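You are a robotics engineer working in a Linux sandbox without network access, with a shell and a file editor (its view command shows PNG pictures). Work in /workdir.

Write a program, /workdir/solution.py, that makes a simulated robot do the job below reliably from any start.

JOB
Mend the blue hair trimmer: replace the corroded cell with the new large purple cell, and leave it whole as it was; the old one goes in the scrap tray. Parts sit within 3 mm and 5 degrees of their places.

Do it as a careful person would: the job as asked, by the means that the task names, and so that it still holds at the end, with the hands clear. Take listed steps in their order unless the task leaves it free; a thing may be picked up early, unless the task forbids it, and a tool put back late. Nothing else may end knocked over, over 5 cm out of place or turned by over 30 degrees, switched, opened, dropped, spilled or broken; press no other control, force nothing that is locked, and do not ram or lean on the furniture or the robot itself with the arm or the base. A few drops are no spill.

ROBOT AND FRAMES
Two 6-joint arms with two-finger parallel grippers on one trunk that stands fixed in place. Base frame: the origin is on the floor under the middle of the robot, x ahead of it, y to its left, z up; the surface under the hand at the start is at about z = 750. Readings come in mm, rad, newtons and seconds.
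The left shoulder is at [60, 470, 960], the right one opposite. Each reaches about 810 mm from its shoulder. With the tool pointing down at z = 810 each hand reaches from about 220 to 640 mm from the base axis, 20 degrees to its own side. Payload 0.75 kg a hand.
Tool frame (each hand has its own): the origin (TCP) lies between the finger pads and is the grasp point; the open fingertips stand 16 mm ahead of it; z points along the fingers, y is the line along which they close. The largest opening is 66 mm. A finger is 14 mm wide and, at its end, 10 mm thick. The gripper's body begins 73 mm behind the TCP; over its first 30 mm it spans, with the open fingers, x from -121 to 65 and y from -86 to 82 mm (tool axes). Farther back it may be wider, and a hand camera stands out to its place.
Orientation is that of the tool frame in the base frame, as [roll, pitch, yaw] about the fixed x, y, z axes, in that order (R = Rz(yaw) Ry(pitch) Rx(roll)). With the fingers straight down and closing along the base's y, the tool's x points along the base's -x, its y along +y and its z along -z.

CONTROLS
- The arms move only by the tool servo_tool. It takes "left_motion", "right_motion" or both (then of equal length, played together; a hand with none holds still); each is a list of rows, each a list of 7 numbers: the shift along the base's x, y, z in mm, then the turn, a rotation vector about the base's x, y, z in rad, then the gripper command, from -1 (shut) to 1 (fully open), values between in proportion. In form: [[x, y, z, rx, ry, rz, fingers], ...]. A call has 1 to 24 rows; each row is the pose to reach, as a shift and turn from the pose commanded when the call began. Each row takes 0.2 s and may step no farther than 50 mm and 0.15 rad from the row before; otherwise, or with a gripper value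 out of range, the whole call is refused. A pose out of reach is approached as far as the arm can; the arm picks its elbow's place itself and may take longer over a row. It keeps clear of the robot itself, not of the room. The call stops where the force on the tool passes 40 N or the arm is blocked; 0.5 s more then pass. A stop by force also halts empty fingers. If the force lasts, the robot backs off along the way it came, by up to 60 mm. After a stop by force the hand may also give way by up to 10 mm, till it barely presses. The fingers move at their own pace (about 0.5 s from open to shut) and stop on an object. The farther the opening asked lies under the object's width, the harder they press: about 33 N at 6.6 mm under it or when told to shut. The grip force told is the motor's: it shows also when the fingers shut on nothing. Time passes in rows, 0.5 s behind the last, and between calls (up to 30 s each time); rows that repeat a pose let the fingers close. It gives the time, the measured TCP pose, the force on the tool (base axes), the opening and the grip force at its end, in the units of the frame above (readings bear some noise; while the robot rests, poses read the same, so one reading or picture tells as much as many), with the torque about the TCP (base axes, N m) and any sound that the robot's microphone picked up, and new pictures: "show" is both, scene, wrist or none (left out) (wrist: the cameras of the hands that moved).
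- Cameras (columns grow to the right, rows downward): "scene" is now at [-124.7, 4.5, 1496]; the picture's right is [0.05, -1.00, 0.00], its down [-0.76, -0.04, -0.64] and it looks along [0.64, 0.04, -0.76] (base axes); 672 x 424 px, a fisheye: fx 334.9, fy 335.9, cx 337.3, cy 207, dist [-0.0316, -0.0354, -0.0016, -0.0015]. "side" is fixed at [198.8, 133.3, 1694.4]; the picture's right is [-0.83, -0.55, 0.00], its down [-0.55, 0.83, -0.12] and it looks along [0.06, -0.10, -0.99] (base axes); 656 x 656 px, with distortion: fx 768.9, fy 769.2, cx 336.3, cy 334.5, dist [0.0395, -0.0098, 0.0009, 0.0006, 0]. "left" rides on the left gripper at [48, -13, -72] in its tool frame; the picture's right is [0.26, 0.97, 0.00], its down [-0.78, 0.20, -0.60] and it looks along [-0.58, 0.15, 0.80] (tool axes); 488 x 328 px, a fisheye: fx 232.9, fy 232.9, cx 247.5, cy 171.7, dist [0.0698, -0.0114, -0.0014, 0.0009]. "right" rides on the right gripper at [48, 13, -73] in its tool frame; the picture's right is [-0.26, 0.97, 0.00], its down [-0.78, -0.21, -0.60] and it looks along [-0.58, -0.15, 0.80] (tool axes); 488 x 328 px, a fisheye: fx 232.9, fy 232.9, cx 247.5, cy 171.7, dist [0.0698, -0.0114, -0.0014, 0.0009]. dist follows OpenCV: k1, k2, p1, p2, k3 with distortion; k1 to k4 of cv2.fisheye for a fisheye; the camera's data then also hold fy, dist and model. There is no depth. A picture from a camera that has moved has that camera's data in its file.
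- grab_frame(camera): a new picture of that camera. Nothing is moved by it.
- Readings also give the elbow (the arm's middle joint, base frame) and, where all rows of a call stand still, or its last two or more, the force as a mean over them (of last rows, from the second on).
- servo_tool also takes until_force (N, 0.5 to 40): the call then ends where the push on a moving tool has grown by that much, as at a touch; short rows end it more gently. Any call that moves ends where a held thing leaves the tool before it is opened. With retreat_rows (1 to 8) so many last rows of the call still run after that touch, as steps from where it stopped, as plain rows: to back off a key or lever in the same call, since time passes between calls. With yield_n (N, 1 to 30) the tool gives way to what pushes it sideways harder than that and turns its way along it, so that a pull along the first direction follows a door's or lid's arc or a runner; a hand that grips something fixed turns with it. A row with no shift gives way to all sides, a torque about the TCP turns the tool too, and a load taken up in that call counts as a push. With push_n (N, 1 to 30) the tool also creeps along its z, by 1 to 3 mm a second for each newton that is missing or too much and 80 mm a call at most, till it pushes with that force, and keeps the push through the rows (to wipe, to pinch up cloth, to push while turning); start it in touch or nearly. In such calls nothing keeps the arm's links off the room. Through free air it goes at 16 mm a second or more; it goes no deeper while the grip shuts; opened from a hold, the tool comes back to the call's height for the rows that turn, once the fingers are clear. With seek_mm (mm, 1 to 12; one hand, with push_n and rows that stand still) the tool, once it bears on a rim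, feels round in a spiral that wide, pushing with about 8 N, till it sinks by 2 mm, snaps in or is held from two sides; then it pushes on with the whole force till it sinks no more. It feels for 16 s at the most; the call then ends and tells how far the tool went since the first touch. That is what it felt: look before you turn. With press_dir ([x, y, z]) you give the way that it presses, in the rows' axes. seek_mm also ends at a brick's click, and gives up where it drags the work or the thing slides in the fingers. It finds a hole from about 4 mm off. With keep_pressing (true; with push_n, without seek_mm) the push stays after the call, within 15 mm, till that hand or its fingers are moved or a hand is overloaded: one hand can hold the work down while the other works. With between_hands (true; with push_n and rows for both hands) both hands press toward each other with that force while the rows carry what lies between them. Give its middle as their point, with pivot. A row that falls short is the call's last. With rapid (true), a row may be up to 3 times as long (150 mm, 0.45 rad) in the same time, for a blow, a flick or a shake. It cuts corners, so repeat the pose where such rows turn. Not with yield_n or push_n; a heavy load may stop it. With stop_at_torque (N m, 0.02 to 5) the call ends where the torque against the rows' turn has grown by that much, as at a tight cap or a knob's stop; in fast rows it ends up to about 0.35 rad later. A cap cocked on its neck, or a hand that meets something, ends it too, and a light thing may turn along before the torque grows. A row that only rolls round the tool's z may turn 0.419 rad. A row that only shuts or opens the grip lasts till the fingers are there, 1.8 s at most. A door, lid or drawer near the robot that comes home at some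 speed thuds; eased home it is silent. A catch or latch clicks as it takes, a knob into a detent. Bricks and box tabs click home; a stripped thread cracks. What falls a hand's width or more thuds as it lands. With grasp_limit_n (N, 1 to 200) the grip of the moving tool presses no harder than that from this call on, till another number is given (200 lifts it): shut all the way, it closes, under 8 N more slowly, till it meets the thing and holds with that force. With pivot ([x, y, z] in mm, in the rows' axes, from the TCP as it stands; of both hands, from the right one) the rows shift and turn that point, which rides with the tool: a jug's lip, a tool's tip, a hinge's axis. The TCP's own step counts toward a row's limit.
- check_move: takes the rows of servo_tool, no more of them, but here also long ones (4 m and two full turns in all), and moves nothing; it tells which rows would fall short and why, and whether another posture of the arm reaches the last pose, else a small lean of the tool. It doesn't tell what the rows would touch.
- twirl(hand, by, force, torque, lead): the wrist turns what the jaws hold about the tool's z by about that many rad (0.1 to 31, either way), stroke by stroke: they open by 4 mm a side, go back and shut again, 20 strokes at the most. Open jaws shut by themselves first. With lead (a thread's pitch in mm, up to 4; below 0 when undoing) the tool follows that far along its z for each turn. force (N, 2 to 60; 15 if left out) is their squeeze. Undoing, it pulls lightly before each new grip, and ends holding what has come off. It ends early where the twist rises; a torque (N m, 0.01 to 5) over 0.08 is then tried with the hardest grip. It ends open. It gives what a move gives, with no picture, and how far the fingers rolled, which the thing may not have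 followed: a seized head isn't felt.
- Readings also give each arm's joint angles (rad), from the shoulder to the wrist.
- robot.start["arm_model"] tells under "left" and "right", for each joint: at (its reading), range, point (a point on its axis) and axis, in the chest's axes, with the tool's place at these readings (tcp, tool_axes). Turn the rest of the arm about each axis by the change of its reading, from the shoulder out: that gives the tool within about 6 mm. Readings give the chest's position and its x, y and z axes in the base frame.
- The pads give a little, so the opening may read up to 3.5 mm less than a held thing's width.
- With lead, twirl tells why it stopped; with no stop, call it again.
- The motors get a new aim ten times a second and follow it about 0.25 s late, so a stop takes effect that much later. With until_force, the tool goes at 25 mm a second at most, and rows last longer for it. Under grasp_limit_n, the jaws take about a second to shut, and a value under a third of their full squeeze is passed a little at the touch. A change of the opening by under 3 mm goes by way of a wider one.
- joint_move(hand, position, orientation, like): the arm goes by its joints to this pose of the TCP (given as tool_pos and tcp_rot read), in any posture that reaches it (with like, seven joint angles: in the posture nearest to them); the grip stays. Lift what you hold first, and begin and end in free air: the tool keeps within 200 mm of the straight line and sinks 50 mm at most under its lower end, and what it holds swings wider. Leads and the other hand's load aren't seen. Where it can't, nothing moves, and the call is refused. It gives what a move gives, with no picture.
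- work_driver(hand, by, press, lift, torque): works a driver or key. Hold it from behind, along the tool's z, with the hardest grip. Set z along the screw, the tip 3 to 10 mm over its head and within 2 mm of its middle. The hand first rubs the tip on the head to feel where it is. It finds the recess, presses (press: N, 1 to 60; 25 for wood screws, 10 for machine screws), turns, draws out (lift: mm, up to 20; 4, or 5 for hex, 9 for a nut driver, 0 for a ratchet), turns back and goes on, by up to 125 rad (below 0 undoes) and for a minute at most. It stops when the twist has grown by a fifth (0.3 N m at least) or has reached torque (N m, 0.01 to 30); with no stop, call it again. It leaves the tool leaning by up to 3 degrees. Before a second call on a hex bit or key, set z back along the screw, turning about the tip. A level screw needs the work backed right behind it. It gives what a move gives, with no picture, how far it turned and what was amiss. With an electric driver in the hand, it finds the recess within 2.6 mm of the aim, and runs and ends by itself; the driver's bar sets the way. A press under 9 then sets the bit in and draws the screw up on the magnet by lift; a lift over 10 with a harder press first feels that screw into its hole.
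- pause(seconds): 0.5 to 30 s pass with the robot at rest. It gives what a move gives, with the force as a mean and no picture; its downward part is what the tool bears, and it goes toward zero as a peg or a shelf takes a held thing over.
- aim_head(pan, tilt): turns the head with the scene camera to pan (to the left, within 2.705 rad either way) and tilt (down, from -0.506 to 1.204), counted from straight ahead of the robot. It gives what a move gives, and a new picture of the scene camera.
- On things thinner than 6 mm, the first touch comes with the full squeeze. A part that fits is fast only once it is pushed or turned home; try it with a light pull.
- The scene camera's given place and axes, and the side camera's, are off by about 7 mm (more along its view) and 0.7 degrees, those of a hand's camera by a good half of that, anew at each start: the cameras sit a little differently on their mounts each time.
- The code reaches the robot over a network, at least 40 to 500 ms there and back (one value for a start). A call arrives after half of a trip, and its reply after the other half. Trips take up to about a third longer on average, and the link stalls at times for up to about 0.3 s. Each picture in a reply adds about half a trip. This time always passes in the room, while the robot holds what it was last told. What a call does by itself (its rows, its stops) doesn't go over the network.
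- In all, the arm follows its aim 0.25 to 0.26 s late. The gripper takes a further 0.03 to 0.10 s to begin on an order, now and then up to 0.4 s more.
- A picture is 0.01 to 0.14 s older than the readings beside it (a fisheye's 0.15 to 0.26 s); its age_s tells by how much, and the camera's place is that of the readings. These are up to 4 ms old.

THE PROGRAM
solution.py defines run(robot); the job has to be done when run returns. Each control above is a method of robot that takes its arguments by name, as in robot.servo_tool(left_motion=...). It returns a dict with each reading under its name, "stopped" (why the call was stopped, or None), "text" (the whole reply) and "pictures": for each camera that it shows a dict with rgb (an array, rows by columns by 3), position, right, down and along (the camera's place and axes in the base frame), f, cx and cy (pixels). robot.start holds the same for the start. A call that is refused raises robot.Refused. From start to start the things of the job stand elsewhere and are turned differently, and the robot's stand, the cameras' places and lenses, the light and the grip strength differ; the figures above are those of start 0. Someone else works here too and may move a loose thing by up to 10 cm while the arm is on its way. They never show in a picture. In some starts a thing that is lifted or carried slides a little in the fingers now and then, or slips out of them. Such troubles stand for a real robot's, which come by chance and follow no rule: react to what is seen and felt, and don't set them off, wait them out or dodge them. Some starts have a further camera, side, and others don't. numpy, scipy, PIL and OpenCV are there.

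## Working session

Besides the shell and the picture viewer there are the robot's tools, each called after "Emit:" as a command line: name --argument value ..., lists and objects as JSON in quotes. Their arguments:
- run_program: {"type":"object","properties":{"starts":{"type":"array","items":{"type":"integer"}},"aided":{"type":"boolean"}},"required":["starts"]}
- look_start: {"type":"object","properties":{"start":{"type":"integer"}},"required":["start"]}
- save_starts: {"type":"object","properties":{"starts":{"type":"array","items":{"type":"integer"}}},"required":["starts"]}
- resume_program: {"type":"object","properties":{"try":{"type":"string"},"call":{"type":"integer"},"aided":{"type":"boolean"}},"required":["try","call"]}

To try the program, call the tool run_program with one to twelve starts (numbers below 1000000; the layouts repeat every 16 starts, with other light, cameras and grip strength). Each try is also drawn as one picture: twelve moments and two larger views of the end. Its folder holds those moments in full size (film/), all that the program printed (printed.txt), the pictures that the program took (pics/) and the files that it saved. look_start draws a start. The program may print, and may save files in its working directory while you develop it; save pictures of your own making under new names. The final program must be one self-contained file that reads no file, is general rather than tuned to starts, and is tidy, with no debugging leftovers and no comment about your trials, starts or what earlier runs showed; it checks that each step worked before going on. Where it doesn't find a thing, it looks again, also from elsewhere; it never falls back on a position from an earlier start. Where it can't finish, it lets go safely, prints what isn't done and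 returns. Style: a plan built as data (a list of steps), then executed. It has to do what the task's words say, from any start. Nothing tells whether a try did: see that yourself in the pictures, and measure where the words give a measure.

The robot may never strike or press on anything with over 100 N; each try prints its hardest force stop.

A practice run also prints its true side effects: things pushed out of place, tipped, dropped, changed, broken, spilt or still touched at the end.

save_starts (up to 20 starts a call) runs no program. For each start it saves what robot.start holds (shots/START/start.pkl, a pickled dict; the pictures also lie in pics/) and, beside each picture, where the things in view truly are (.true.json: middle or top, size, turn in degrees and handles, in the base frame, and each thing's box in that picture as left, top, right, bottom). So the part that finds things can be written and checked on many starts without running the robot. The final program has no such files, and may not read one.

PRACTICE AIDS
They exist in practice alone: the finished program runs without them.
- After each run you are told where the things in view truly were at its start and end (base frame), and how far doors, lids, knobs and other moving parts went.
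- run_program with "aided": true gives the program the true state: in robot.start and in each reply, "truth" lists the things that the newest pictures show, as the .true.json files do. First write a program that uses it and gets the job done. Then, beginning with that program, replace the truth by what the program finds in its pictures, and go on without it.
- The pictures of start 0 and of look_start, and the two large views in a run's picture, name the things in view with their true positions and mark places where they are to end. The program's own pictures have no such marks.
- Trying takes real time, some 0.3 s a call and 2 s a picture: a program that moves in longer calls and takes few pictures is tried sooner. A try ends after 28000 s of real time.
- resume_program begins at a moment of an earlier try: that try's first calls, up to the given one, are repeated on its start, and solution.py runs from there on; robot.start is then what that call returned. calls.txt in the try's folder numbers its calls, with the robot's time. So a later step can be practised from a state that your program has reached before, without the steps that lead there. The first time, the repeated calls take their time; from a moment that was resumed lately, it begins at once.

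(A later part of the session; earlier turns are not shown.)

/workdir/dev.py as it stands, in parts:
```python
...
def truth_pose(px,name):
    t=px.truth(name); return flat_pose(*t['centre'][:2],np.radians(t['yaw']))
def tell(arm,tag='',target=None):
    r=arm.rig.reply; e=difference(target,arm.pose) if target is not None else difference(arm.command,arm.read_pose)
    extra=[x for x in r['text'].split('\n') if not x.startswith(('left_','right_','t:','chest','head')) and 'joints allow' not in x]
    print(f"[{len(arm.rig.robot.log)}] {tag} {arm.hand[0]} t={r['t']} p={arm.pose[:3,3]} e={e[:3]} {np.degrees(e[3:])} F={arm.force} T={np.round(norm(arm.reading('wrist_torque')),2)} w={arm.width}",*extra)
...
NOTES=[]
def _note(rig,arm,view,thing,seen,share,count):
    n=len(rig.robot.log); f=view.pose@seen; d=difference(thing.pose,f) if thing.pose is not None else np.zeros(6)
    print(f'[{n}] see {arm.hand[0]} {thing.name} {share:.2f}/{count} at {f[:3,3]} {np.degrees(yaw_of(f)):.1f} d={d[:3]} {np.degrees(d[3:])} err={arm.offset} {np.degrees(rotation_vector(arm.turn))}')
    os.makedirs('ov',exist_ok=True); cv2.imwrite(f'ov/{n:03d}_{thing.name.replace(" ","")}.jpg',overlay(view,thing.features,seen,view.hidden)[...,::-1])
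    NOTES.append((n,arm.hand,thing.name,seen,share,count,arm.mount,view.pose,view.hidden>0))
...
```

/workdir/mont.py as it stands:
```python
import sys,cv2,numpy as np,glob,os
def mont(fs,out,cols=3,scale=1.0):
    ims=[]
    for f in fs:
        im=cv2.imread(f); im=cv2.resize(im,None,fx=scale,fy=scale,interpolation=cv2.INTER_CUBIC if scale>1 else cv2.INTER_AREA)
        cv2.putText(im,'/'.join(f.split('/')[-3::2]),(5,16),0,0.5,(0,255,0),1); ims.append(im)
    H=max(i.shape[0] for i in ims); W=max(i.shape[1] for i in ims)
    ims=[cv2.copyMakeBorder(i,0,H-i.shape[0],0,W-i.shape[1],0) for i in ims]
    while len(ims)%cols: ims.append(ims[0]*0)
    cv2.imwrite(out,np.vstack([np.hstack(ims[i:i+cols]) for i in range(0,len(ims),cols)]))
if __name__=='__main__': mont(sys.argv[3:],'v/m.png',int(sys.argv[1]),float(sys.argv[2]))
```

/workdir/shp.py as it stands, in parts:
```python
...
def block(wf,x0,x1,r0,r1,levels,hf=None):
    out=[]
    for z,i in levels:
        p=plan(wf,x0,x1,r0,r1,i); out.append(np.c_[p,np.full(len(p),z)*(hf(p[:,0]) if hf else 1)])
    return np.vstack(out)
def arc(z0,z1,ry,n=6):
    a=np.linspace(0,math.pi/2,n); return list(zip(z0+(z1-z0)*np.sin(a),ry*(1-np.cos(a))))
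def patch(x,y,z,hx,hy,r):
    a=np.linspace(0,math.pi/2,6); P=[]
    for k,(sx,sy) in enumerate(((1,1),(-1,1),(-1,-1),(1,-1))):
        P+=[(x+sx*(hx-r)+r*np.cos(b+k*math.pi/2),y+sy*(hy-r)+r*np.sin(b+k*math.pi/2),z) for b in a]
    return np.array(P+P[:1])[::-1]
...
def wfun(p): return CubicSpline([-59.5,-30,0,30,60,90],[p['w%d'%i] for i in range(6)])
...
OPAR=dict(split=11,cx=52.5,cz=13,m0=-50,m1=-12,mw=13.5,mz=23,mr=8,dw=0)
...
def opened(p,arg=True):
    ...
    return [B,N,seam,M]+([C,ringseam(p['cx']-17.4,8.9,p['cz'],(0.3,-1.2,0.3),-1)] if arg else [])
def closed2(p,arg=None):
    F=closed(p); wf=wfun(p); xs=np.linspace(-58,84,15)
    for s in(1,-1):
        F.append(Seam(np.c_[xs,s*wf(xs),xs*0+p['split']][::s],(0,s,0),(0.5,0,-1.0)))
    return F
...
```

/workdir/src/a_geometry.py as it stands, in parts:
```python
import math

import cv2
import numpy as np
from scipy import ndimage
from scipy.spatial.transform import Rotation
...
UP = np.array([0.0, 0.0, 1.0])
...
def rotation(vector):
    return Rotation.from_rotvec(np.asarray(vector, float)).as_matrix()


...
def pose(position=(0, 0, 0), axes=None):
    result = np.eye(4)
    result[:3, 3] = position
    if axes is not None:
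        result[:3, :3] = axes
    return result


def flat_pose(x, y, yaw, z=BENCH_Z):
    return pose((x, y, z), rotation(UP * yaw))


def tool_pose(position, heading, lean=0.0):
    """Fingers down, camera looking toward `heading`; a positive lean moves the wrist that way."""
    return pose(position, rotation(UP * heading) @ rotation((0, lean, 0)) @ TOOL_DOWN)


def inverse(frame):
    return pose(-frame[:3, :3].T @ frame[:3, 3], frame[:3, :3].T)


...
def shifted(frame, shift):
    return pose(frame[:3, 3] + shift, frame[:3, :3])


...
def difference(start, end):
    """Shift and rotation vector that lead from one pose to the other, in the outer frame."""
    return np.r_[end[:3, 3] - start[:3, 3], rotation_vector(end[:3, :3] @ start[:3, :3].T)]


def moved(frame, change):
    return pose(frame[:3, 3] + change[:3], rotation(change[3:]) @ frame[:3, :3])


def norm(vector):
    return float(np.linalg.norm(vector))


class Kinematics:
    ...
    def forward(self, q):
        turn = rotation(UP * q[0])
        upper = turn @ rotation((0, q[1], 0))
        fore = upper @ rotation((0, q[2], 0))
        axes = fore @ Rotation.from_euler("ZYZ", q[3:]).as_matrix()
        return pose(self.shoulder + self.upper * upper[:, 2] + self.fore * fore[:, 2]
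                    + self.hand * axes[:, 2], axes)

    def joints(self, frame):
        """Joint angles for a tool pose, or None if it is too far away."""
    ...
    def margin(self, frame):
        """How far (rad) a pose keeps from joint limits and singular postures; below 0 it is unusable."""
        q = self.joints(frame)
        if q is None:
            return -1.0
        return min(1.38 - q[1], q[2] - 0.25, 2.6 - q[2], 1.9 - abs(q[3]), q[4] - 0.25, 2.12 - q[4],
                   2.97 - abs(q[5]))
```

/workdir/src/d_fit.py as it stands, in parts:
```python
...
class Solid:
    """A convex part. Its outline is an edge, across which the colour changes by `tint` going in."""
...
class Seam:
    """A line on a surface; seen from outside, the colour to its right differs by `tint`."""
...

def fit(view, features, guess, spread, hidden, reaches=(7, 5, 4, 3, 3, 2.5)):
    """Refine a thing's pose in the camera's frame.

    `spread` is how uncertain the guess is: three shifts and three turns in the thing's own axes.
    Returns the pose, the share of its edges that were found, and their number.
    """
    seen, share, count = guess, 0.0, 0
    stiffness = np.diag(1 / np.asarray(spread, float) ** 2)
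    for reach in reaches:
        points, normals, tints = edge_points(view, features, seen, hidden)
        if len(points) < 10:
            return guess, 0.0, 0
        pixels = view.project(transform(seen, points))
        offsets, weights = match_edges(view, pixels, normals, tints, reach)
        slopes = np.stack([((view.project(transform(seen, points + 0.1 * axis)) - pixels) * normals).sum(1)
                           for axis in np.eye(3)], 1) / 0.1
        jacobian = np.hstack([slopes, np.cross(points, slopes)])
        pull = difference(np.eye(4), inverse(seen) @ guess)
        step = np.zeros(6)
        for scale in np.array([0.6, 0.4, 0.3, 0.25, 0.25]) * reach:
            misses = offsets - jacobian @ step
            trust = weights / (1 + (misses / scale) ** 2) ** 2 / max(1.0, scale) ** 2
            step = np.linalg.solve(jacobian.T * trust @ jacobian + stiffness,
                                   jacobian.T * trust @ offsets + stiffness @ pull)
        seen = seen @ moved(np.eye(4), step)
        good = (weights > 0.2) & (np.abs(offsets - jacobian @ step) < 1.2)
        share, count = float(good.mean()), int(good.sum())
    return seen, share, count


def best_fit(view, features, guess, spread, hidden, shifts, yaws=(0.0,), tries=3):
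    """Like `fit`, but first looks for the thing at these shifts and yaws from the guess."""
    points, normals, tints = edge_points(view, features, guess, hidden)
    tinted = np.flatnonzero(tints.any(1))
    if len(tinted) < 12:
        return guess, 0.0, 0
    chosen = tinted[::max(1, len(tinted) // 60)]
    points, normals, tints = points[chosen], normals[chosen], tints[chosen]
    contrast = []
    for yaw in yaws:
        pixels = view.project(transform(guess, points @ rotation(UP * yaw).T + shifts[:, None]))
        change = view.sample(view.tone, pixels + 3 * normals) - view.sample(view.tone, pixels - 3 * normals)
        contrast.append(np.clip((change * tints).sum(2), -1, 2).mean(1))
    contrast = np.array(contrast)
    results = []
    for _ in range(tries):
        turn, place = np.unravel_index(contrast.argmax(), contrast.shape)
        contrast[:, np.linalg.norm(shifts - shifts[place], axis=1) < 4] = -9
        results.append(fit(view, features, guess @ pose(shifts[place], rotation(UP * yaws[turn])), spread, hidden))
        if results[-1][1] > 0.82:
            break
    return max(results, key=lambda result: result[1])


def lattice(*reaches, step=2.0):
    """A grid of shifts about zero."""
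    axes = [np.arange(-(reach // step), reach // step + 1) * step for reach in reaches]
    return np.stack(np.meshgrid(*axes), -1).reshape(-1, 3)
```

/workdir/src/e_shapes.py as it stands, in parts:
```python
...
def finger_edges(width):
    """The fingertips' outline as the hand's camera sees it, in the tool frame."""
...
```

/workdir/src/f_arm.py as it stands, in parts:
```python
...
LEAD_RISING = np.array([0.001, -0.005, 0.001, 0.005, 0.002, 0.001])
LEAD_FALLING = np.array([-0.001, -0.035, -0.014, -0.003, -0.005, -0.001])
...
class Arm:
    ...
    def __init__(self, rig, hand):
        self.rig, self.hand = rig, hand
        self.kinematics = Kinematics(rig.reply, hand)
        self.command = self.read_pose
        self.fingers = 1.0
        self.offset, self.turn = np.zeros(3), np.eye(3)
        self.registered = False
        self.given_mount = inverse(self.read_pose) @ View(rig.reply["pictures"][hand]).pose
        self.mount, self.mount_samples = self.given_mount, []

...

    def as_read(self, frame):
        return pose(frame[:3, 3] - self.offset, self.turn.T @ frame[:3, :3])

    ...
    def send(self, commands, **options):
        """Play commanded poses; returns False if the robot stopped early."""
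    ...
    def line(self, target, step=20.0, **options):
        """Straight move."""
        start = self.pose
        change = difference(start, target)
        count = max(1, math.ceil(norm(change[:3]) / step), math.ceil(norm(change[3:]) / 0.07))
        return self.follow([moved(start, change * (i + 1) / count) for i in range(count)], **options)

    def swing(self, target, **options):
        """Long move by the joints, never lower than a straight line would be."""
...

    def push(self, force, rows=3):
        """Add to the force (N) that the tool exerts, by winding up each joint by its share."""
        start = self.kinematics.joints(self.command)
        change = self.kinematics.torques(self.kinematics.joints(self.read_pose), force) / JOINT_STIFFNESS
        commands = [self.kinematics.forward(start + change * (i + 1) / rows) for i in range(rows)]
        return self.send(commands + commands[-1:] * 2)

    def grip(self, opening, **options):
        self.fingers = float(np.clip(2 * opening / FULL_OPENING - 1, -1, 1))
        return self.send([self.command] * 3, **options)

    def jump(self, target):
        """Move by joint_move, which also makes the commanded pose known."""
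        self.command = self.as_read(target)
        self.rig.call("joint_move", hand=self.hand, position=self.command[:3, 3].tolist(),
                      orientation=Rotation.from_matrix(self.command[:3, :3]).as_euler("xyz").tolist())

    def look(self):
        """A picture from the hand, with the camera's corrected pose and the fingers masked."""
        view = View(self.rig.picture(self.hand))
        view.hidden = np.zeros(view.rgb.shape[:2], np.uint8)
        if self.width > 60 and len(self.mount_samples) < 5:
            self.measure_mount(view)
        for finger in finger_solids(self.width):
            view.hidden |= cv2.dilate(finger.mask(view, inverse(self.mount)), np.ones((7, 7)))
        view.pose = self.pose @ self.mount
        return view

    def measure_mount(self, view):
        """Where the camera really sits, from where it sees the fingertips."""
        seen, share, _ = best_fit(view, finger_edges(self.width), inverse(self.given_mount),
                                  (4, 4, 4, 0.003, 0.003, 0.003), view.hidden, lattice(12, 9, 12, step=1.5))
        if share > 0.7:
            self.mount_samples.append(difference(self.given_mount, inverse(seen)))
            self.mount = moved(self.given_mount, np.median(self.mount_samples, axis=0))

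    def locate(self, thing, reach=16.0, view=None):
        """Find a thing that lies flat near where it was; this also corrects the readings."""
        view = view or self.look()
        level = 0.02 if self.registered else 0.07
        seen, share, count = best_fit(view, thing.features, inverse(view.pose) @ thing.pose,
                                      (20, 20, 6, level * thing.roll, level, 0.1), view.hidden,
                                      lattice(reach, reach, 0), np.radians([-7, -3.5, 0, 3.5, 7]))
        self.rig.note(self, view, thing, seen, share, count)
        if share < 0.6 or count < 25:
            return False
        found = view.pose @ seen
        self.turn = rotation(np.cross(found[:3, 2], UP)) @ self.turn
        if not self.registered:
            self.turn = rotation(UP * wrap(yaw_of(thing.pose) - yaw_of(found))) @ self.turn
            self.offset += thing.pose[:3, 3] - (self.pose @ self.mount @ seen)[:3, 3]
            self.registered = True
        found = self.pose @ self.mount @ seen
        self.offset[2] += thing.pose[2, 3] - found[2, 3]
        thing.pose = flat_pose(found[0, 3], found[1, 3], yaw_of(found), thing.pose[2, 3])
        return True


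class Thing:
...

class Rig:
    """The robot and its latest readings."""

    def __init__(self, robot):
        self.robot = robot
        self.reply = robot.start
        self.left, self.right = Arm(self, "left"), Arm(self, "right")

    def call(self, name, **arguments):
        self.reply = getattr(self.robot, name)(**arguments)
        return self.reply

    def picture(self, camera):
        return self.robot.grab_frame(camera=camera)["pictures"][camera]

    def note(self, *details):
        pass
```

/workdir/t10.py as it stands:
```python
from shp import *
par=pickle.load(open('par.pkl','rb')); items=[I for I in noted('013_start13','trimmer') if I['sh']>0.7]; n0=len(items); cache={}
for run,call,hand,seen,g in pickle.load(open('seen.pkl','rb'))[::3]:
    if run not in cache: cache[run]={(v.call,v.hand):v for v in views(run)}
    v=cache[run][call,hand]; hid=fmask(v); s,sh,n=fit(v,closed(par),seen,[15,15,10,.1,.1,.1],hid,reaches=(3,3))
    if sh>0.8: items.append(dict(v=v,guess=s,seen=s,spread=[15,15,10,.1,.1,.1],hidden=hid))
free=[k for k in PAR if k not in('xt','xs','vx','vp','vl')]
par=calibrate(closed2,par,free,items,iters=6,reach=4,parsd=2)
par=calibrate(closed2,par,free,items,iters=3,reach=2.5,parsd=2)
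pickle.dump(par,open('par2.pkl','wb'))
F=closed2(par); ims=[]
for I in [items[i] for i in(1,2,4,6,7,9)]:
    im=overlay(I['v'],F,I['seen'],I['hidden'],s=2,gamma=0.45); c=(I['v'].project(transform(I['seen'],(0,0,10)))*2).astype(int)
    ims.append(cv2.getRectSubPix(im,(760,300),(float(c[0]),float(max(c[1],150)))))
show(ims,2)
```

View /workdir/v/m.png

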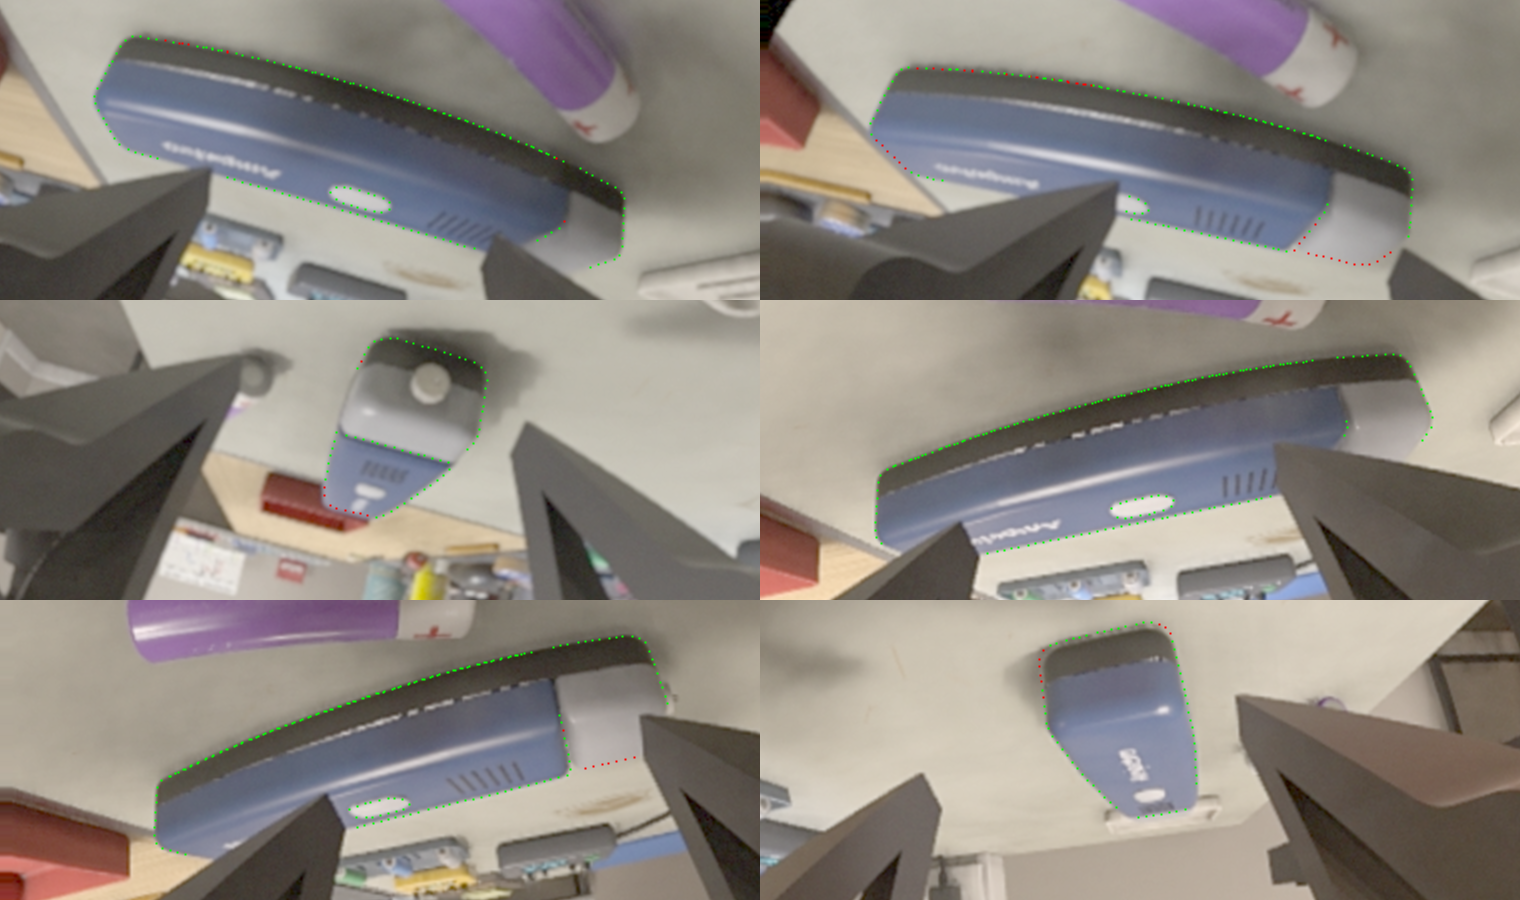

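```bash
cd /workdir && sed -i 's/(0,s,0),(0.5,0,-1.0)/(0,s,0),(-0.3,0,1.0)/' shp.py && sed -i "s/^def closed2(p,arg=None):/def closed2(p,arg=None):\n    p={**p,'rtz':p['rty'],'rbz':p['rby']}/" shp.py && sed -i "s/free=\[k for k in PAR if k not in('xt','xs','vx','vp','vl')\]/free=[k for k in PAR if k not in('xt','xs','vx','vp','vl','rtz','rbz')]; par.update(rty=5,rby=5,split=12)/" t10.py && python t10.py
```

```text
0 rms 0.447  wsum 0.671 step 0.79
5 rms 0.266  wsum 0.821 step 0.15
w0=21.16(0.14) w1=22.49(0.06) w2=22.27(0.05) w3=22.13(0.05) w4=21.01(0.05) w5=19.13(0.10) h0=25.90(0.32) h1=26.89(0.33) h2=27.34(0.35) rty=3.40(0.33) rby=5.19(0.51) rp=7.63(0.31) xn=-89.79(0.22) wn0=18.91(0.20) wn1=21.70(0.20) hn0=25.51(0.40) hn1=24.50(0.68) rn=8.12(0.49) bx=2.63(0.14) bl=10.14(0.06) bw=6.62(0.04) br=6.25(0.14) bz=29.21(0.28) split=11.88(0.27)
0 rms 0.215  wsum 0.753 step 0.25
2 rms 0.207  wsum 0.760 step 0.16
w0=21.14(0.14) w1=22.49(0.06) w2=22.27(0.06) w3=22.15(0.05) w4=21.02(0.05) w5=19.13(0.11) h0=25.66(0.30) h1=26.54(0.32) h2=26.98(0.34) rty=3.24(0.36) rby=4.80(0.49) rp=7.63(0.32) xn=-89.99(0.24) wn0=19.03(0.21) wn1=21.72(0.21) hn0=25.27(0.39) hn1=24.46(0.71) rn=8.17(0.55) bx=2.58(0.15) bl=10.15(0.06) bw=6.63(0.04) br=6.27(0.14) bz=29.01(0.27) split=11.64(0.26)
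```

View /workdir/v/m.png

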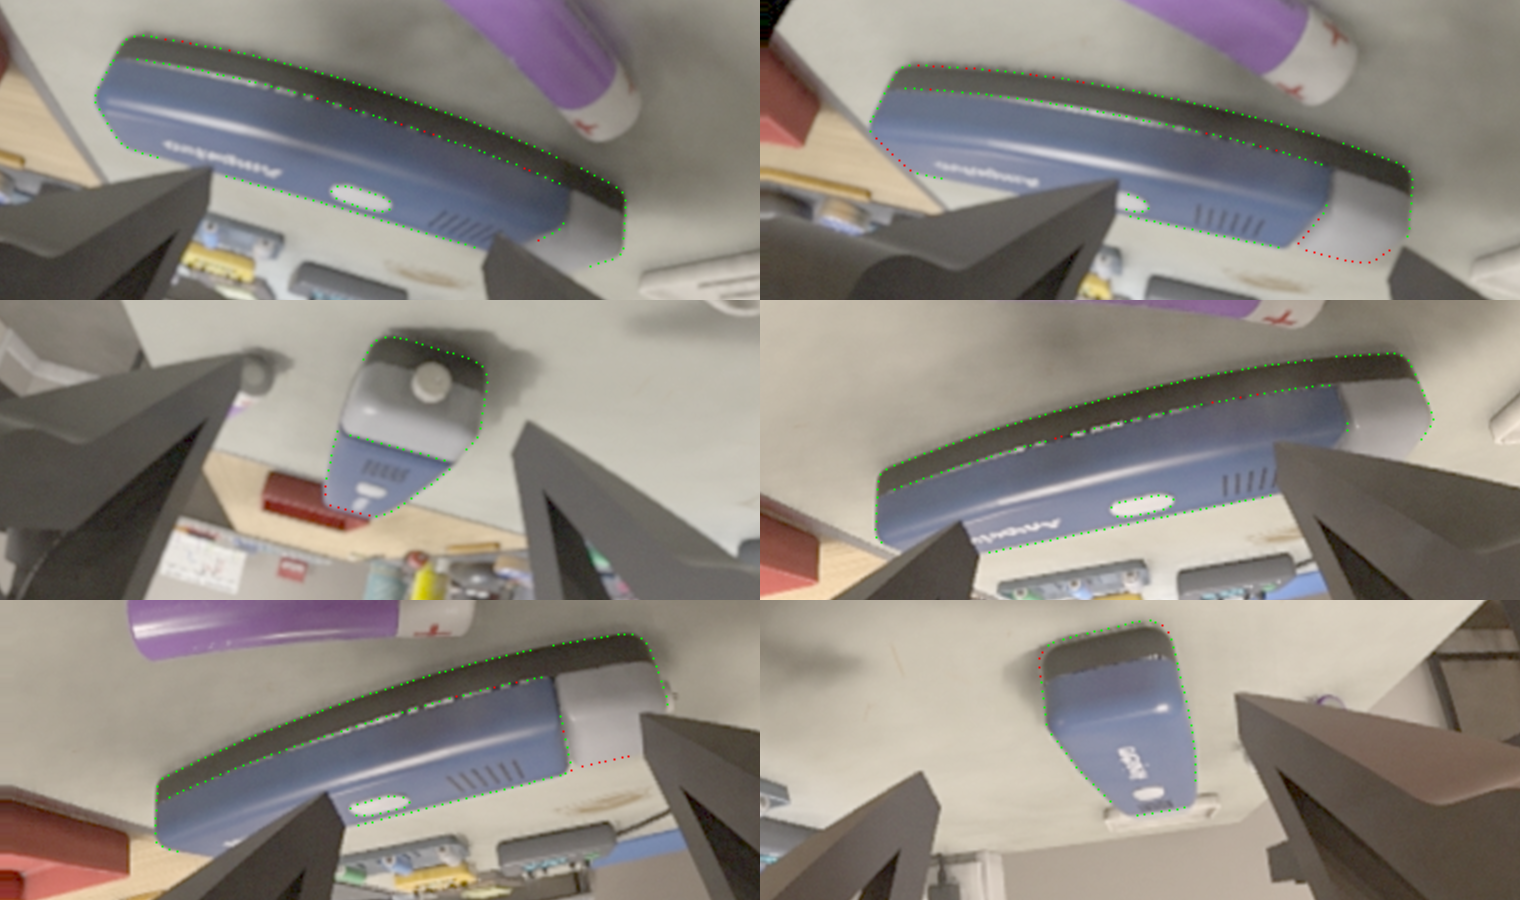

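```bash
cd /workdir && sed -i "s/'rtz','rbz')\]; par.update(rty=5,rby=5,split=12)/'rtz','rbz','h0','h1','h2','rty','rby','hn0','hn1')]; par.update(rty=4,rby=5,split=12,h0=27,h1=27,h2=27,hn0=26,hn1=26)/" t10.py && python t10.py | tail -1 && cat >> shp.py <<'E'
def load_par():
    p=pickle.load(open('/workdir/par2.pkl','rb')); return {**OPAR,**p,'rtz':p['rty'],'rbz':p['rby']}
def coverf(p,arg=None):
    wf=wfun(p); body=block(wf,p['xs'],p['xt'],0,p['rp'],arc(p['h1']-p['rty'],p['h1'],p['rty'])+[(p['split'],0)])
    return [Solid(body,LESS_RED),Seam(patch(p['bx'],0,p['bz'],p['bl'],p['bw'],p['br']),UP,MORE_RED)]
def settle(a,target,tol=1.2):
    for i in range(3):
        e=difference(a.pose,target)
        if norm(e[:3])<tol and norm(e[3:])<0.012: break
        a.line(target)
E
cat > solution.py <<'E'
import sys; sys.path.insert(0,'/workdir')
from shp import *
par=load_par()
@harness
def run(px):
    rig=Rig(px); L,R=rig.left,rig.right
    T=Thing('trimmer',closed2(par),truth_pose(px,'large trimmer shell'))
    park={'left':tool_pose((280,380,950),-0.4),'right':tool_pose((280,-380,950),0.4)}
    for a in (L,R): a.jump(park[a.hand])
    GN=tool_pose((-78,0,22),math.pi,0.5); GC=tool_pose((-22,0,30.5),0,0.5)
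    print(L.margin(T.pose@GN),R.margin(T.pose@GC))
    R.swing(shifted(T.pose@GC,UP*70)); R.locate(T); R.line(shifted(T.pose@GC,UP*35)); R.locate(T)
    R.line(shifted(T.pose@pose((90,0,0))@GC,UP*50))
    L.swing(shifted(T.pose@GN,UP*70)); L.locate(T); L.line(shifted(T.pose@GN,UP*30)); L.locate(T)
    L.line(T.pose@GN); tell(L,'down',T.pose@GN); settle(L,T.pose@GN); tell(L,'settled',T.pose@GN); L.locate(T); L.grip(0); tell(L,'grip',T.pose@GN)
    R.line(shifted(T.pose@GC,UP*25)); R.locate(T); R.line(T.pose@GC); tell(R,'down',T.pose@GC); settle(R,T.pose@GC); R.locate(T); tell(R,'settled',T.pose@GC); R.grip(0); tell(R,'grip',T.pose@GC)
    L.push(-UP*10); tell(L,'press',T.pose@GN)
    z0=R.pose[2,3]
    for i in range(10):
        R.push(UP*(8 if i==0 else 2.5)); tell(R,'pull',T.pose@GC)
        if R.pose[2,3]>z0+18: break
        L.push(-UP*2.0); tell(L,'press',T.pose@GN)
    print([k for k in rig.reply])
    R.look(); L.look()
E
```

```text
w0=21.20(0.13) w1=22.57(0.05) w2=22.36(0.05) w3=22.25(0.04) w4=21.10(0.05) w5=19.20(0.11) rp=7.92(0.28) xn=-90.48(0.19) wn0=19.29(0.20) wn1=21.74(0.18) rn=8.22(0.50) bx=2.59(0.15) bl=10.17(0.06) bw=6.64(0.04) br=6.29(0.14) bz=29.23(0.09) split=11.69(0.08)
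```

Emit:
run_program --starts '[13]' --aided true

```text
start 13: the program ran to its end; ended at 47 s after 29 calls; force stops 0; side effects: tr body is still touched; tr cover is still touched; picture: runs/014_start13/film.png
truly, at the start (base frame, mm): large trimmer shell middle [388.0, -22.0, 764.0], turned -84.0 degrees; large purple cell middle [314.0, -13.0, 759.0], turned -111.0 degrees; blue trimmer cover middle [390.0, -40.0, 769.0], turned -84.0 degrees; scrap tray top [380.0, -235.0, 754.0], turned -90.0 degrees; scrap tray middle [380.0, -235.0, 762.0], turned -90.0 degrees; new parts tray middle [375.0, 170.0, 756.0], turned -90.0 degrees; flux brush middle [568.0, -303.0, 754.0], turned -92.0 degrees; battery cell middle [605.0, -130.0, 759.0], turned -180.0 degrees; battery cell middle [605.0, -88.0, 759.0], turned -180.0 degrees; spare cell tray middle [605.0, -90.0, 754.0], turned 90.0 degrees; brass wool pot middle [634.0, -218.0, 766.0], turned 90.0 degrees; battery cell middle [605.0, -46.0, 759.0], turned -180.0 degrees; flux tin lid middle [634.0, -298.0, 768.0], turned 90.0 degrees; flux tin middle [634.0, -298.0, 761.0], turned 90.0 degrees; charger button middle [658.0, 70.0, 775.0], slid to -0.0 (shut 0.0, open 1.0); cell charger plug middle [625.0, 277.0, 806.0], turned 0.0 degrees
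truly, at the end (base frame, mm): large trimmer shell middle [385.0, -23.0, 764.0], turned -85.0 degrees; large trimmer motor middle [382.0, 9.0, 763.0], turned -85.0 degrees; large purple cell middle [314.0, -13.0, 759.0], turned -111.0 degrees; blue trimmer cover middle [390.0, -28.0, 790.0], turned -87.0 degrees; scrap tray top [380.0, -235.0, 754.0], turned -90.0 degrees; new parts tray middle [375.0, 170.0, 756.0], turned -90.0 degrees; battery cell middle [605.0, -46.0, 759.0], turned -180.0 degrees; spare cell tray middle [605.0, -90.0, 754.0], turned 90.0 degrees; scrap tray middle [380.0, -235.0, 762.0], turned -90.0 degrees; charger button middle [658.0, 70.0, 775.0], slid to -0.0 (shut 0.0, open 1.0); cell charger middle [670.0, 40.0, 768.0], turned -90.0 degrees; cell charger cord middle [634.0, 185.0, 757.0]; cell charger spring contact middle [687.0, 62.0, 780.0], slid to -0.6 (shut -1.0, open 2.0); cell charger plug middle [625.0, 277.0, 806.0], turned 0.0 degrees; cell tester middle [725.0, -85.0, 764.0], turned -90.0 degrees; cordless soldering iron middle [704.0, -250.0, 784.0], turned 90.0 degrees
truly, parts that move: charger button slides from 0 (shut) to 1 (open) mm: -0 at the start, -0 to -0 on the way, -0 at the end; contact cleaner nozzle slides from 0 (shut) to 3 (open) mm: -0 at the start, -0 to -0 on the way, -0 at the end; cell charger spring contact slides from -1 (shut) to 2 (open) mm: -0.6 at the start, -0.6 to -0.6 on the way, -0.6 at the end
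```

```bash
cd /workdir && cat runs/014_start13/out.txt; python mont.py 3 1 $(ls runs/014_start13/pics/*[th].png | tail -6)
```

```text
0.2313282194398717 0.3849300044963321
[4] see r trimmer 0.97/172 at [382.8 -23.7 753.1] -86.6 d=[-5.2 -1.7  3.1] [-0.1  3.  -2.6] err=[0. 0. 0.] [0. 0. 0.]
[6] see r trimmer 0.91/183 at [388.  -21.4 750. ] -84.0 d=[-0.   0.6  0. ] [ 0. -0.  0.] err=[-0.8  1.5 -3. ] [ 0.1 -3.   2.6]
[9] see l trimmer 0.85/106 at [394.  -22.4 754.8] -84.0 d=[ 6.  -1.   4.8] [-3.5 -2.7  0.1] err=[0. 0. 0.] [0. 0. 0.]
[11] see l trimmer 0.83/112 at [391.3 -20.6 748.6] -83.3 d=[ 3.3  0.8 -1.4] [-0.1 -0.1  0.6] err=[-1.7 -4.5  0.4] [3.5 2.7 0. ]
[12] down l t=24.9 p=[380.5  58.9 771.3] e=[-1.6  1.9 -0.7] [ 0.1 -0.  -0. ] F=[0.3 0.5 3.5] T=0.22 w=65.8
[13] settled l t=26.1 p=[381.9  57.7 771.8] e=[-0.2  0.7 -0.2] [ 0.1 -0.  -0. ] F=[-2.7  1.7  1.4] T=0.04 w=65.8
[14] see l trimmer 0.84/114 at [392.9 -20.9 750. ] -82.9 d=[ 1.7 -0.3  0. ] [0.2 0.  0.4] err=[-1.7 -4.5  2. ] [3.6 2.9 0. ]
[15] grip l t=28.6 p=[382.3  57.5 771.6] e=[-1.   1.  -0.4] [-0.1 -0.2 -0.5] F=[-3.1  3.   1.9] T=0.05 w=41.4
[17] see r trimmer 0.97/203 at [387.6 -22.1 750.5] -83.7 d=[-5.3 -1.1  0.5] [ 0.9 -0.2 -0.7] err=[-0.8  1.5 -3.1] [ 0.1 -3.   2.6]
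[18] down r t=32.9 p=[383.6  -2.6 780.3] e=[-1.3 -1.4 -0.2] [-0.4  0.1 -0.1] F=[0.  0.4 0.9] T=0.14 w=66.0
[22] see r trimmer 0.92/209 at [387.8 -23.2 749.8] -83.6 d=[ 0.5 -0.1 -0.2] [-0.   0.7  0. ] err=[-0.8  1.5 -4. ] [-0.8 -2.7  2.7]
[22] settled r t=36.5 p=[383.6  -1.6 779. ] e=[-2.1 -0.3 -1.5] [-0.2 -0.5  0.1] F=[ 3.5  3.9 -2.4] T=0.14 w=66.0
[23] grip r t=38.9 p=[384.7  -2.3 779.3] e=[-1.  -1.  -1.2] [-0.1 -0.9 -0.2] F=[ 3.9  4.3 -0.5] T=0.05 w=45.3
[24] press l t=40.7 p=[381.2  56.7 771.5] e=[ 1.7  2.3 -0.5] [ 0.6 -0.3 -1. ] F=[-0.4 -2.6 13.6] T=0.41 w=41.4
[25] pull r t=42.5 p=[387.7   6.3 795.7] e=[ 2.   7.6 15.2] [ 2.8  0.1 -1.9] F=[ 1.3  0.3 -2.7] T=0.14 w=45.2 heard: pop
[26] press l t=44.4 p=[381.8  57.5 771.3] e=[ 2.3  3.1 -0.7] [ 0.7 -0.4 -1.5] F=[-0.9 -0.6 19.1] T=0.41 w=41.5
[27] pull r t=46.2 p=[388.5  10.2 801.7] e=[ 2.8 11.5 21.2] [ 3.9  0.5 -2.6] F=[ 0.9  0.7 -2.9] T=0.09 w=45.2
['stopped', 'text', 't', 'left_tool_pos', 'left_tcp_rot', 'left_force', 'left_mean force', 'left_wrist_torque', 'left_width', 'left_grasp_force', 'left_joint angles', 'left_elbow', 'right_tool_pos', 'right_tcp_rot', 'right_force', 'right_mean force', 'right_wrist_torque', 'right_width', 'right_grasp_force', 'right_joint angles', 'right_elbow', "right joints allow a turn about the tool's z of", 'chest position', 'chest axes', 'head pan, tilt', 'truth', 'pictures']
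```

View /workdir/v/m.png

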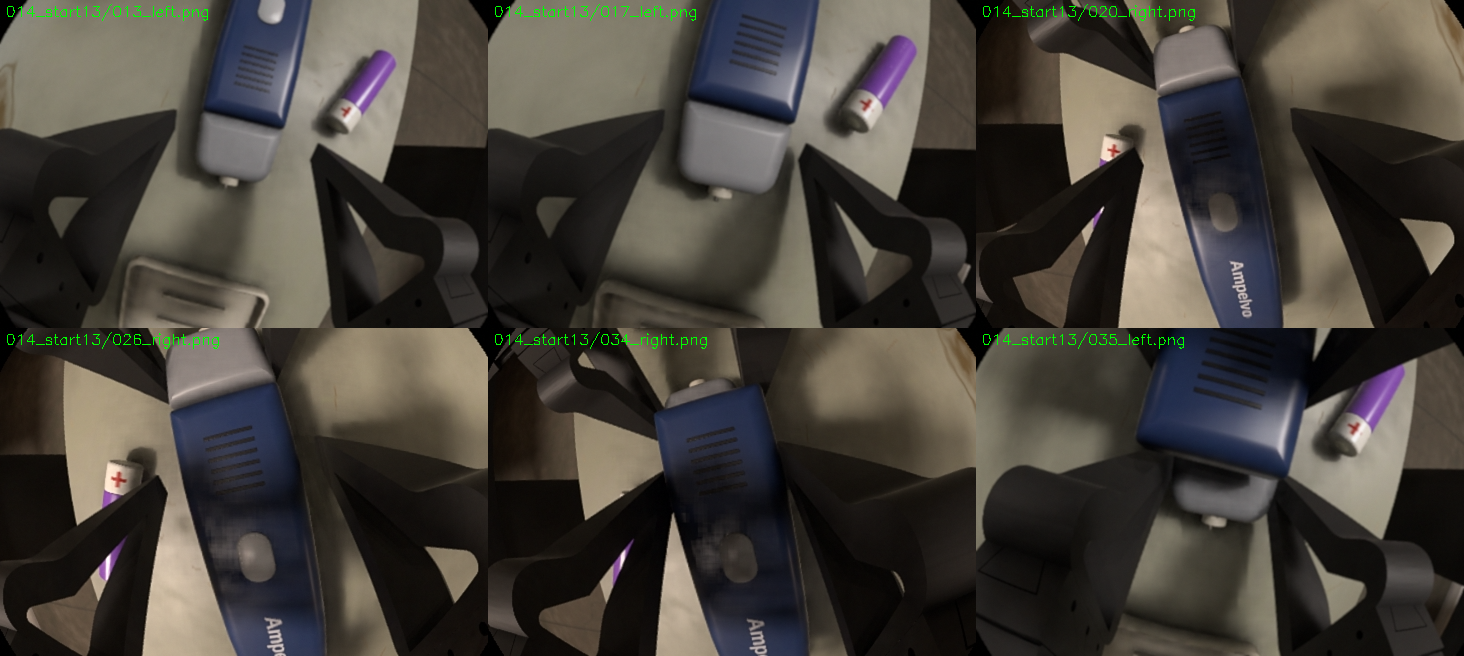

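```bash
cd /workdir && python - <<'E'
s=open('src/d_fit.py').read()
s=s.replace('''def fit(view, features''','''Fit = namedtuple("Fit", "seen share count information")


def fit(view, features''')
s=s.replace('''    Returns the pose, the share of its edges that were found, and their number.
''','''    Gives the pose, the share and number of its edges that were found, and what they tell of it.
''')
s=s.replace('''    seen, share, count = guess, 0.0, 0
''','''    seen = guess
''')
s=s.replace('''            return guess, 0.0, 0
        pixels''','''            return Fit(guess, 0.0, 0, None)
        pixels''')
s=s.replace('''        good = (weights > 0.2) & (np.abs(offsets - jacobian @ step) < 1.2)
        share, count = float(good.mean()), int(good.sum())
    return seen, share, count
''','''    good = (weights > 0.2) & (np.abs(offsets - jacobian @ step) < 1.2)
    return Fit(seen, float(good.mean()), int(good.sum()), jacobian.T * trust @ jacobian)
''')
s=s.replace('''        return guess, 0.0, 0
    chosen''','''        return Fit(guess, 0.0, 0, None)
    chosen''')
s=s.replace("results[-1][1] > 0.82","results[-1].share > 0.82").replace("result[1])","result.share)")
open('src/d_fit.py','w').write(s)
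s=open('src/a_geometry.py').read()
s=s.replace("import math\n","import math\nfrom collections import namedtuple\n",1)
open('src/a_geometry.py','w').write(s)
s=open('src/f_arm.py').read()
i=s.index('    def locate(self'); j=s.index('class Rig:')
s=s[:i]+'''    def locate(self, thing, reach=20.0, view=None):
        """Find a thing that lies flat near where it was; this also corrects the readings."""
        view = view or self.look()
        belief = self.rig.belief
        belief.drift(self)
        level = belief.tilt_doubt(self) + 0.015
        result = best_fit(view, thing.features, inverse(view.pose) @ thing.pose,
                          (20, 20, 8, level * thing.roll, level, 0.1), view.hidden,
                          lattice(reach, reach, 0), np.radians([-7, -3.5, 0, 3.5, 7]))
        self.rig.note(self, view, thing, result)
        if result.share < 0.6 or result.count < 25:
            return False
        belief.update(self, thing, view.pose @ result.seen, result.information)
        return True


class Thing:
    def __init__(self, belief, name, features, roll=1.0):
        self.belief, self.name, self.features, self.roll = belief, name, features, roll
        self.states = belief.extend((100, 100, 1))
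        self.pose = None

    def put(self, frame, doubt=15.0):
        """Take the thing to lie at a pose, give or take so many mm."""
        self.pose = frame
        self.belief.forget(self.states, (doubt, doubt, doubt * 0.004))


class Belief:
    """Kalman filter over the errors of the arms' readings and the places of things on the bench."""

    def __init__(self):
        self.covariance = np.zeros((0, 0))

    def extend(self, spread):
        first = len(self.covariance)
        self.covariance = linalg.block_diag(self.covariance, np.diag(np.square(spread)))
        return np.arange(first, first + len(spread))

    def forget(self, states, spread):
        self.covariance[states, :] = self.covariance[:, states] = 0
        self.loosen(states, spread)

    def loosen(self, states, spread):
        self.covariance[states, states] += np.square(spread)

    def tilt_doubt(self, arm):
        return math.sqrt(self.covariance[arm.states[3:5], arm.states[3:5]].max())

    def drift(self, arm):
        """The errors change with the arm's posture."""
        change = difference(arm.last_look, arm.read_pose)
        way, angle = norm(change[:3]), min(norm(change[3:]), 1.5)
        self.loosen(arm.states, [0.3 + 0.008 * way + 5 * angle] * 3 + [0.002 + 4e-5 * way + 0.025 * angle] * 3)
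        arm.last_look = arm.read_pose

    def update(self, arm, thing, found, information):
        axes = linalg.block_diag(found[:3, :3], found[:3, :3])
        noise = axes @ np.linalg.inv(information / 2 + np.diag([1e-4] * 3 + [1.0] * 3)) @ axes.T
        noise += np.diag(np.square([0.2] * 3 + [0.004] * 3))
        slopes = np.zeros((6, len(self.covariance)))
        slopes[:, arm.states] = -np.eye(6)
        slopes[:3, arm.states[3:]] = np.cross(np.eye(3), found[:3, 3] - arm.pose[:3, 3])
        slopes[[0, 1, 5], thing.states] = 1
        miss = difference(thing.pose, found)
        for states, spread in ((thing.states, (10, 10, 0.1)), (arm.states, [5] * 3 + [0.03] * 3), (None, None)):
            weight = np.linalg.inv(slopes @ self.covariance @ slopes.T + noise)
            if states is None or miss @ weight @ miss < 14:
                break
            self.loosen(states, spread)
        gain = self.covariance @ slopes.T @ weight
        self.covariance -= gain @ slopes @ self.covariance
        self.covariance = (self.covariance + self.covariance.T) / 2
        change = gain @ miss
        for owner in self.owners:
            owner.correct(change[owner.states])


'''+s[j:]
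s=s.replace('''        self.states = belief.extend((100, 100, 1))
        self.pose = None
''','''        self.states = belief.extend(self, (100, 100, 1))
        self.pose = None

    def correct(self, change):
        if self.pose is not None:
            self.pose = moved(self.pose, np.array([change[0], change[1], 0, 0, 0, change[2]]))
''')
s=s.replace('''        self.covariance = np.zeros((0, 0))

    def extend(self, spread):
''','''        self.covariance = np.zeros((0, 0))
        self.owners = []

    def extend(self, owner, spread):
        self.owners.append(owner)
''')
s=s.replace('''        self.registered = False
''','''        self.states = rig.belief.extend(self, [5] * 3 + [0.04] * 3)
        self.last_look = self.read_pose
''')
s=s.replace('''    def as_read(self, frame):''','''    def correct(self, change):
        self.offset, self.turn = self.offset + change[:3], rotation(change[3:]) @ self.turn

    def as_read(self, frame):''')
s=s.replace('''        self.reply = robot.start
''','''        self.reply = robot.start
        self.belief = Belief()
''')
s=s.replace('''        seen, share, _ = best_fit(view, finger_edges(self.width), inverse(self.given_mount),
                                  (4, 4, 4, 0.003, 0.003, 0.003), view.hidden, lattice(12, 9, 12, step=1.5))
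        if share > 0.7:
            self.mount_samples.append(difference(self.given_mount, inverse(seen)))''','''        result = best_fit(view, finger_edges(self.width), inverse(self.given_mount),
                          (4, 4, 4, 0.003, 0.003, 0.003), view.hidden, lattice(12, 9, 12, step=1.5))
        if result.share > 0.7:
            self.mount_samples.append(difference(self.given_mount, inverse(result.seen)))''')
s=s.replace('''    def push(self, force, rows=3):''','''    def settle(self, target, tolerance=0.7):
        """Creep onto a pose that is already near: a joint that has stuck short is led a little more."""
        for _ in range(4):
            miss = difference(self.pose, target)
            if norm(miss[:3]) < tolerance and norm(miss[3:]) < tolerance * 0.012:
                return
            q, lead = self.kinematics.joints(self.as_read(target)), self.lead()
            way = q - self.kinematics.joints(self.read_pose)
            lead = np.where(way > 0.001, np.maximum(lead, LEAD_RISING - 0.002),
                            np.where(way < -0.001, np.minimum(lead, LEAD_FALLING + 0.002), lead))
            self.send([self.kinematics.forward(q + lead)] * 2)

    def push(self, force, rows=3):''')
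s=s.replace('''    def look(self):''','''    def measure_held(self, thing, expected, view=None):
        """The pose in the tool frame of a thing that the fingers hold, or None if it isn't there."""
        view = view or self.look()
        result = best_fit(view, thing.features, inverse(self.mount) @ expected,
                          (10, 2, 6, 0.03 * thing.roll, 0.15, 0.03), view.hidden, lattice(12, 2, 6))
        self.rig.note(self, view, thing, result)
        return self.mount @ result.seen if result.share > 0.5 and result.count > 20 else None

    def look(self):''')
open('src/f_arm.py','w').write(s)
s=open('src/a_geometry.py').read()
s=s.replace("from scipy import ndimage","from scipy import linalg, ndimage")
open('src/a_geometry.py','w').write(s)
s=open('dev.py').read()
s=s.replace("def _note(rig,arm,view,thing,seen,share,count):\n","def _note(rig,arm,view,thing,res):\n    seen,share,count=res[:3]\n")
open('dev.py','w').write(s)
s=open('shp.py').read()
s=s[:s.index('def settle(')]
open('shp.py','w').write(s)
E
python - <<'E'
import numpy as np
r=np.array([1.,2,3]); t=np.array([.1,.2,-.3])
print(np.cross(np.eye(3),r)@t, -np.cross(t,r))
E
cat > solution.py <<'E'
import sys; sys.path.insert(0,'/workdir')
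from shp import *
par=load_par(); par.update(m0=-47,m1=-11.4,mw=13.1,mz=23,cz=13,cx=52.5)
def survey(a,T,poses):
    for hd,ln,p in poses:
        P=T.pose@tool_pose(p,hd,ln)
        if a.margin(P)>0.03: a.swing(P); a.locate(T)
@harness
def run(px):
    rig=Rig(px); L,R=rig.left,rig.right
    T=Thing(rig.belief,'trimmer',closed2(par)); T.put(truth_pose(px,'large trimmer shell'),5)
    C=Thing(rig.belief,'cover',coverf(par))
    park={'left':tool_pose((280,380,950),-0.4),'right':tool_pose((280,-380,950),0.4)}
    for a in (L,R): a.jump(park[a.hand])
    GN=tool_pose((-78,0,22),math.pi,0.5); GC=tool_pose((-22,0,30.5),0,0.5)
    L.swing(shifted(T.pose@GN,UP*90)); L.locate(T); L.line(shifted(T.pose@GN,UP*30)); L.locate(T)
    L.line(T.pose@GN); L.locate(T); L.settle(T.pose@GN); tell(L,'settled',T.pose@GN); L.grip(0); tell(L,'grip',T.pose@GN); T.put(T.pose,2)
    R.swing(shifted(T.pose@pose((40,0,0))@GC,UP*80)); R.locate(T); R.line(shifted(T.pose@GC,UP*25)); R.locate(T)
    R.line(T.pose@GC); tell(R,'down',T.pose@GC); R.locate(T); R.settle(T.pose@GC); tell(R,'settled',T.pose@GC); R.grip(0); tell(R,'grip',T.pose@GC)
    L.push(-UP*10); tell(L,'press',T.pose@GN)
    z0=R.pose[2,3]
    for i in range(10):
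        R.push(UP*(4 if i==0 else 2)); tell(R,'pull',T.pose@GC)
        if 'pop' in rig.reply['text']: break
    R.line(shifted(T.pose@pose((10,0,0))@GC,UP*40)); L.push(UP*10)
    held=R.measure_held(C,inverse(GC)); print(difference(inverse(GC),held))
    goal=flat_pose(270,-330,np.radians(-70),750-9.7)
    R.swing(shifted(goal@inverse(held),UP*50)); held=R.measure_held(C,held); print(difference(inverse(GC),held))
    R.line(shifted(goal@inverse(held),UP*8))
    for dz in (5,2,-1,-4): R.line(shifted(goal@inverse(held),UP*dz)); tell(R,'lower %d'%dz,goal@inverse(held))
    R.grip(66); C.put(goal,4); R.line(shifted(R.pose,UP*40)); R.locate(C)
    survey(R,C,[(0,0.3,(20,0,110)),(1.57,-0.6,(10,-40,70)),(-1.57,-0.6,(10,40,70)),(1.57,0,(10,0,100)),(3.14,0,(10,0,100))])
    L.grip(66); L.line(shifted(L.pose,UP*80)); T.name='open'; T.features=opened(par); T.put(T.pose,4)
    PS=[(0,0.4,(20,0,100)),(3.14,0.4,(0,0,100)),(3.14,0.0,(20,0,80)),(0,0,(40,0,80)),(1.57,0,(20,0,90)),(1.57,-0.4,(20,-30,80)),(1.57,-0.7,(30,-50,70)),(-1.57,0,(20,0,90)),(-1.57,-0.5,(20,40,80)),(0.7,-0.3,(0,-20,80)),(2.4,-0.3,(40,-20,80))]
    survey(L,T,PS); L.swing(park['left']); R.swing(shifted(R.pose,UP*40)); survey(R,T,PS)
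E
```

```text
[-1.2  0.6  0. ] [-1.2  0.6 -0. ]
```

Emit:
run_program --starts '[13]' --aided true

```text
start 13: the program ran to its end; ended at 183 s after 89 calls; force stops 0; side effects: tr cover on the floor; picture: runs/015_start13/film.png
truly, at the start (base frame, mm): large trimmer shell middle [388.0, -22.0, 764.0], turned -84.0 degrees; large purple cell middle [314.0, -13.0, 759.0], turned -111.0 degrees; blue trimmer cover middle [390.0, -40.0, 769.0], turned -84.0 degrees; scrap tray top [380.0, -235.0, 754.0], turned -90.0 degrees; scrap tray middle [380.0, -235.0, 762.0], turned -90.0 degrees; new parts tray middle [375.0, 170.0, 756.0], turned -90.0 degrees; flux brush middle [568.0, -303.0, 754.0], turned -92.0 degrees; battery cell middle [605.0, -130.0, 759.0], turned -180.0 degrees; battery cell middle [605.0, -88.0, 759.0], turned -180.0 degrees; spare cell tray middle [605.0, -90.0, 754.0], turned 90.0 degrees; brass wool pot middle [634.0, -218.0, 766.0], turned 90.0 degrees; battery cell middle [605.0, -46.0, 759.0], turned -180.0 degrees; flux tin lid middle [634.0, -298.0, 768.0], turned 90.0 degrees; flux tin middle [634.0, -298.0, 761.0], turned 90.0 degrees; charger button middle [658.0, 70.0, 775.0], slid to -0.0 (shut 0.0, open 1.0); cell charger plug middle [625.0, 277.0, 806.0], turned 0.0 degrees
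truly, at the end (base frame, mm): large trimmer shell middle [392.0, -24.0, 764.0], turned -83.0 degrees; large trimmer motor middle [388.0, 8.0, 763.0], turned -83.0 degrees; switch board middle [392.0, -27.0, 764.0], turned -83.0 degrees; large purple cell middle [314.0, -13.0, 759.0], turned -111.0 degrees; blue trimmer cover middle [332.0, 128.0, 10.0], turned 145.0 degrees; corroded cell middle [398.0, -76.0, 763.0], turned -83.0 degrees; scrap tray top [380.0, -235.0, 754.0], turned -90.0 degrees; scrap tray middle [380.0, -235.0, 762.0], turned -90.0 degrees; battery cell middle [605.0, -46.0, 759.0], turned -180.0 degrees; battery cell middle [605.0, -88.0, 759.0], turned -180.0 degrees; spare cell tray middle [605.0, -90.0, 754.0], turned 90.0 degrees; new parts tray middle [375.0, 170.0, 756.0], turned -90.0 degrees; battery cell middle [605.0, -130.0, 759.0], turned -180.0 degrees; brass wool pot middle [634.0, -218.0, 766.0], turned 90.0 degrees; flux brush middle [568.0, -303.0, 754.0], turned -92.0 degrees; charger button middle [658.0, 70.0, 775.0], slid to -0.0 (shut 0.0, open 1.0)
truly, parts that move: charger button slides from 0 (shut) to 1 (open) mm: -0 at the start, -0 to -0 on the way, -0 at the end; contact cleaner nozzle slides from 0 (shut) to 3 (open) mm: -0 at the start, -0 to -0 on the way, -0 at the end; cell charger spring contact slides from -1 (shut) to 2 (open) mm: -0.6 at the start, -0.6 to -0.6 on the way, -0.6 at the end
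```

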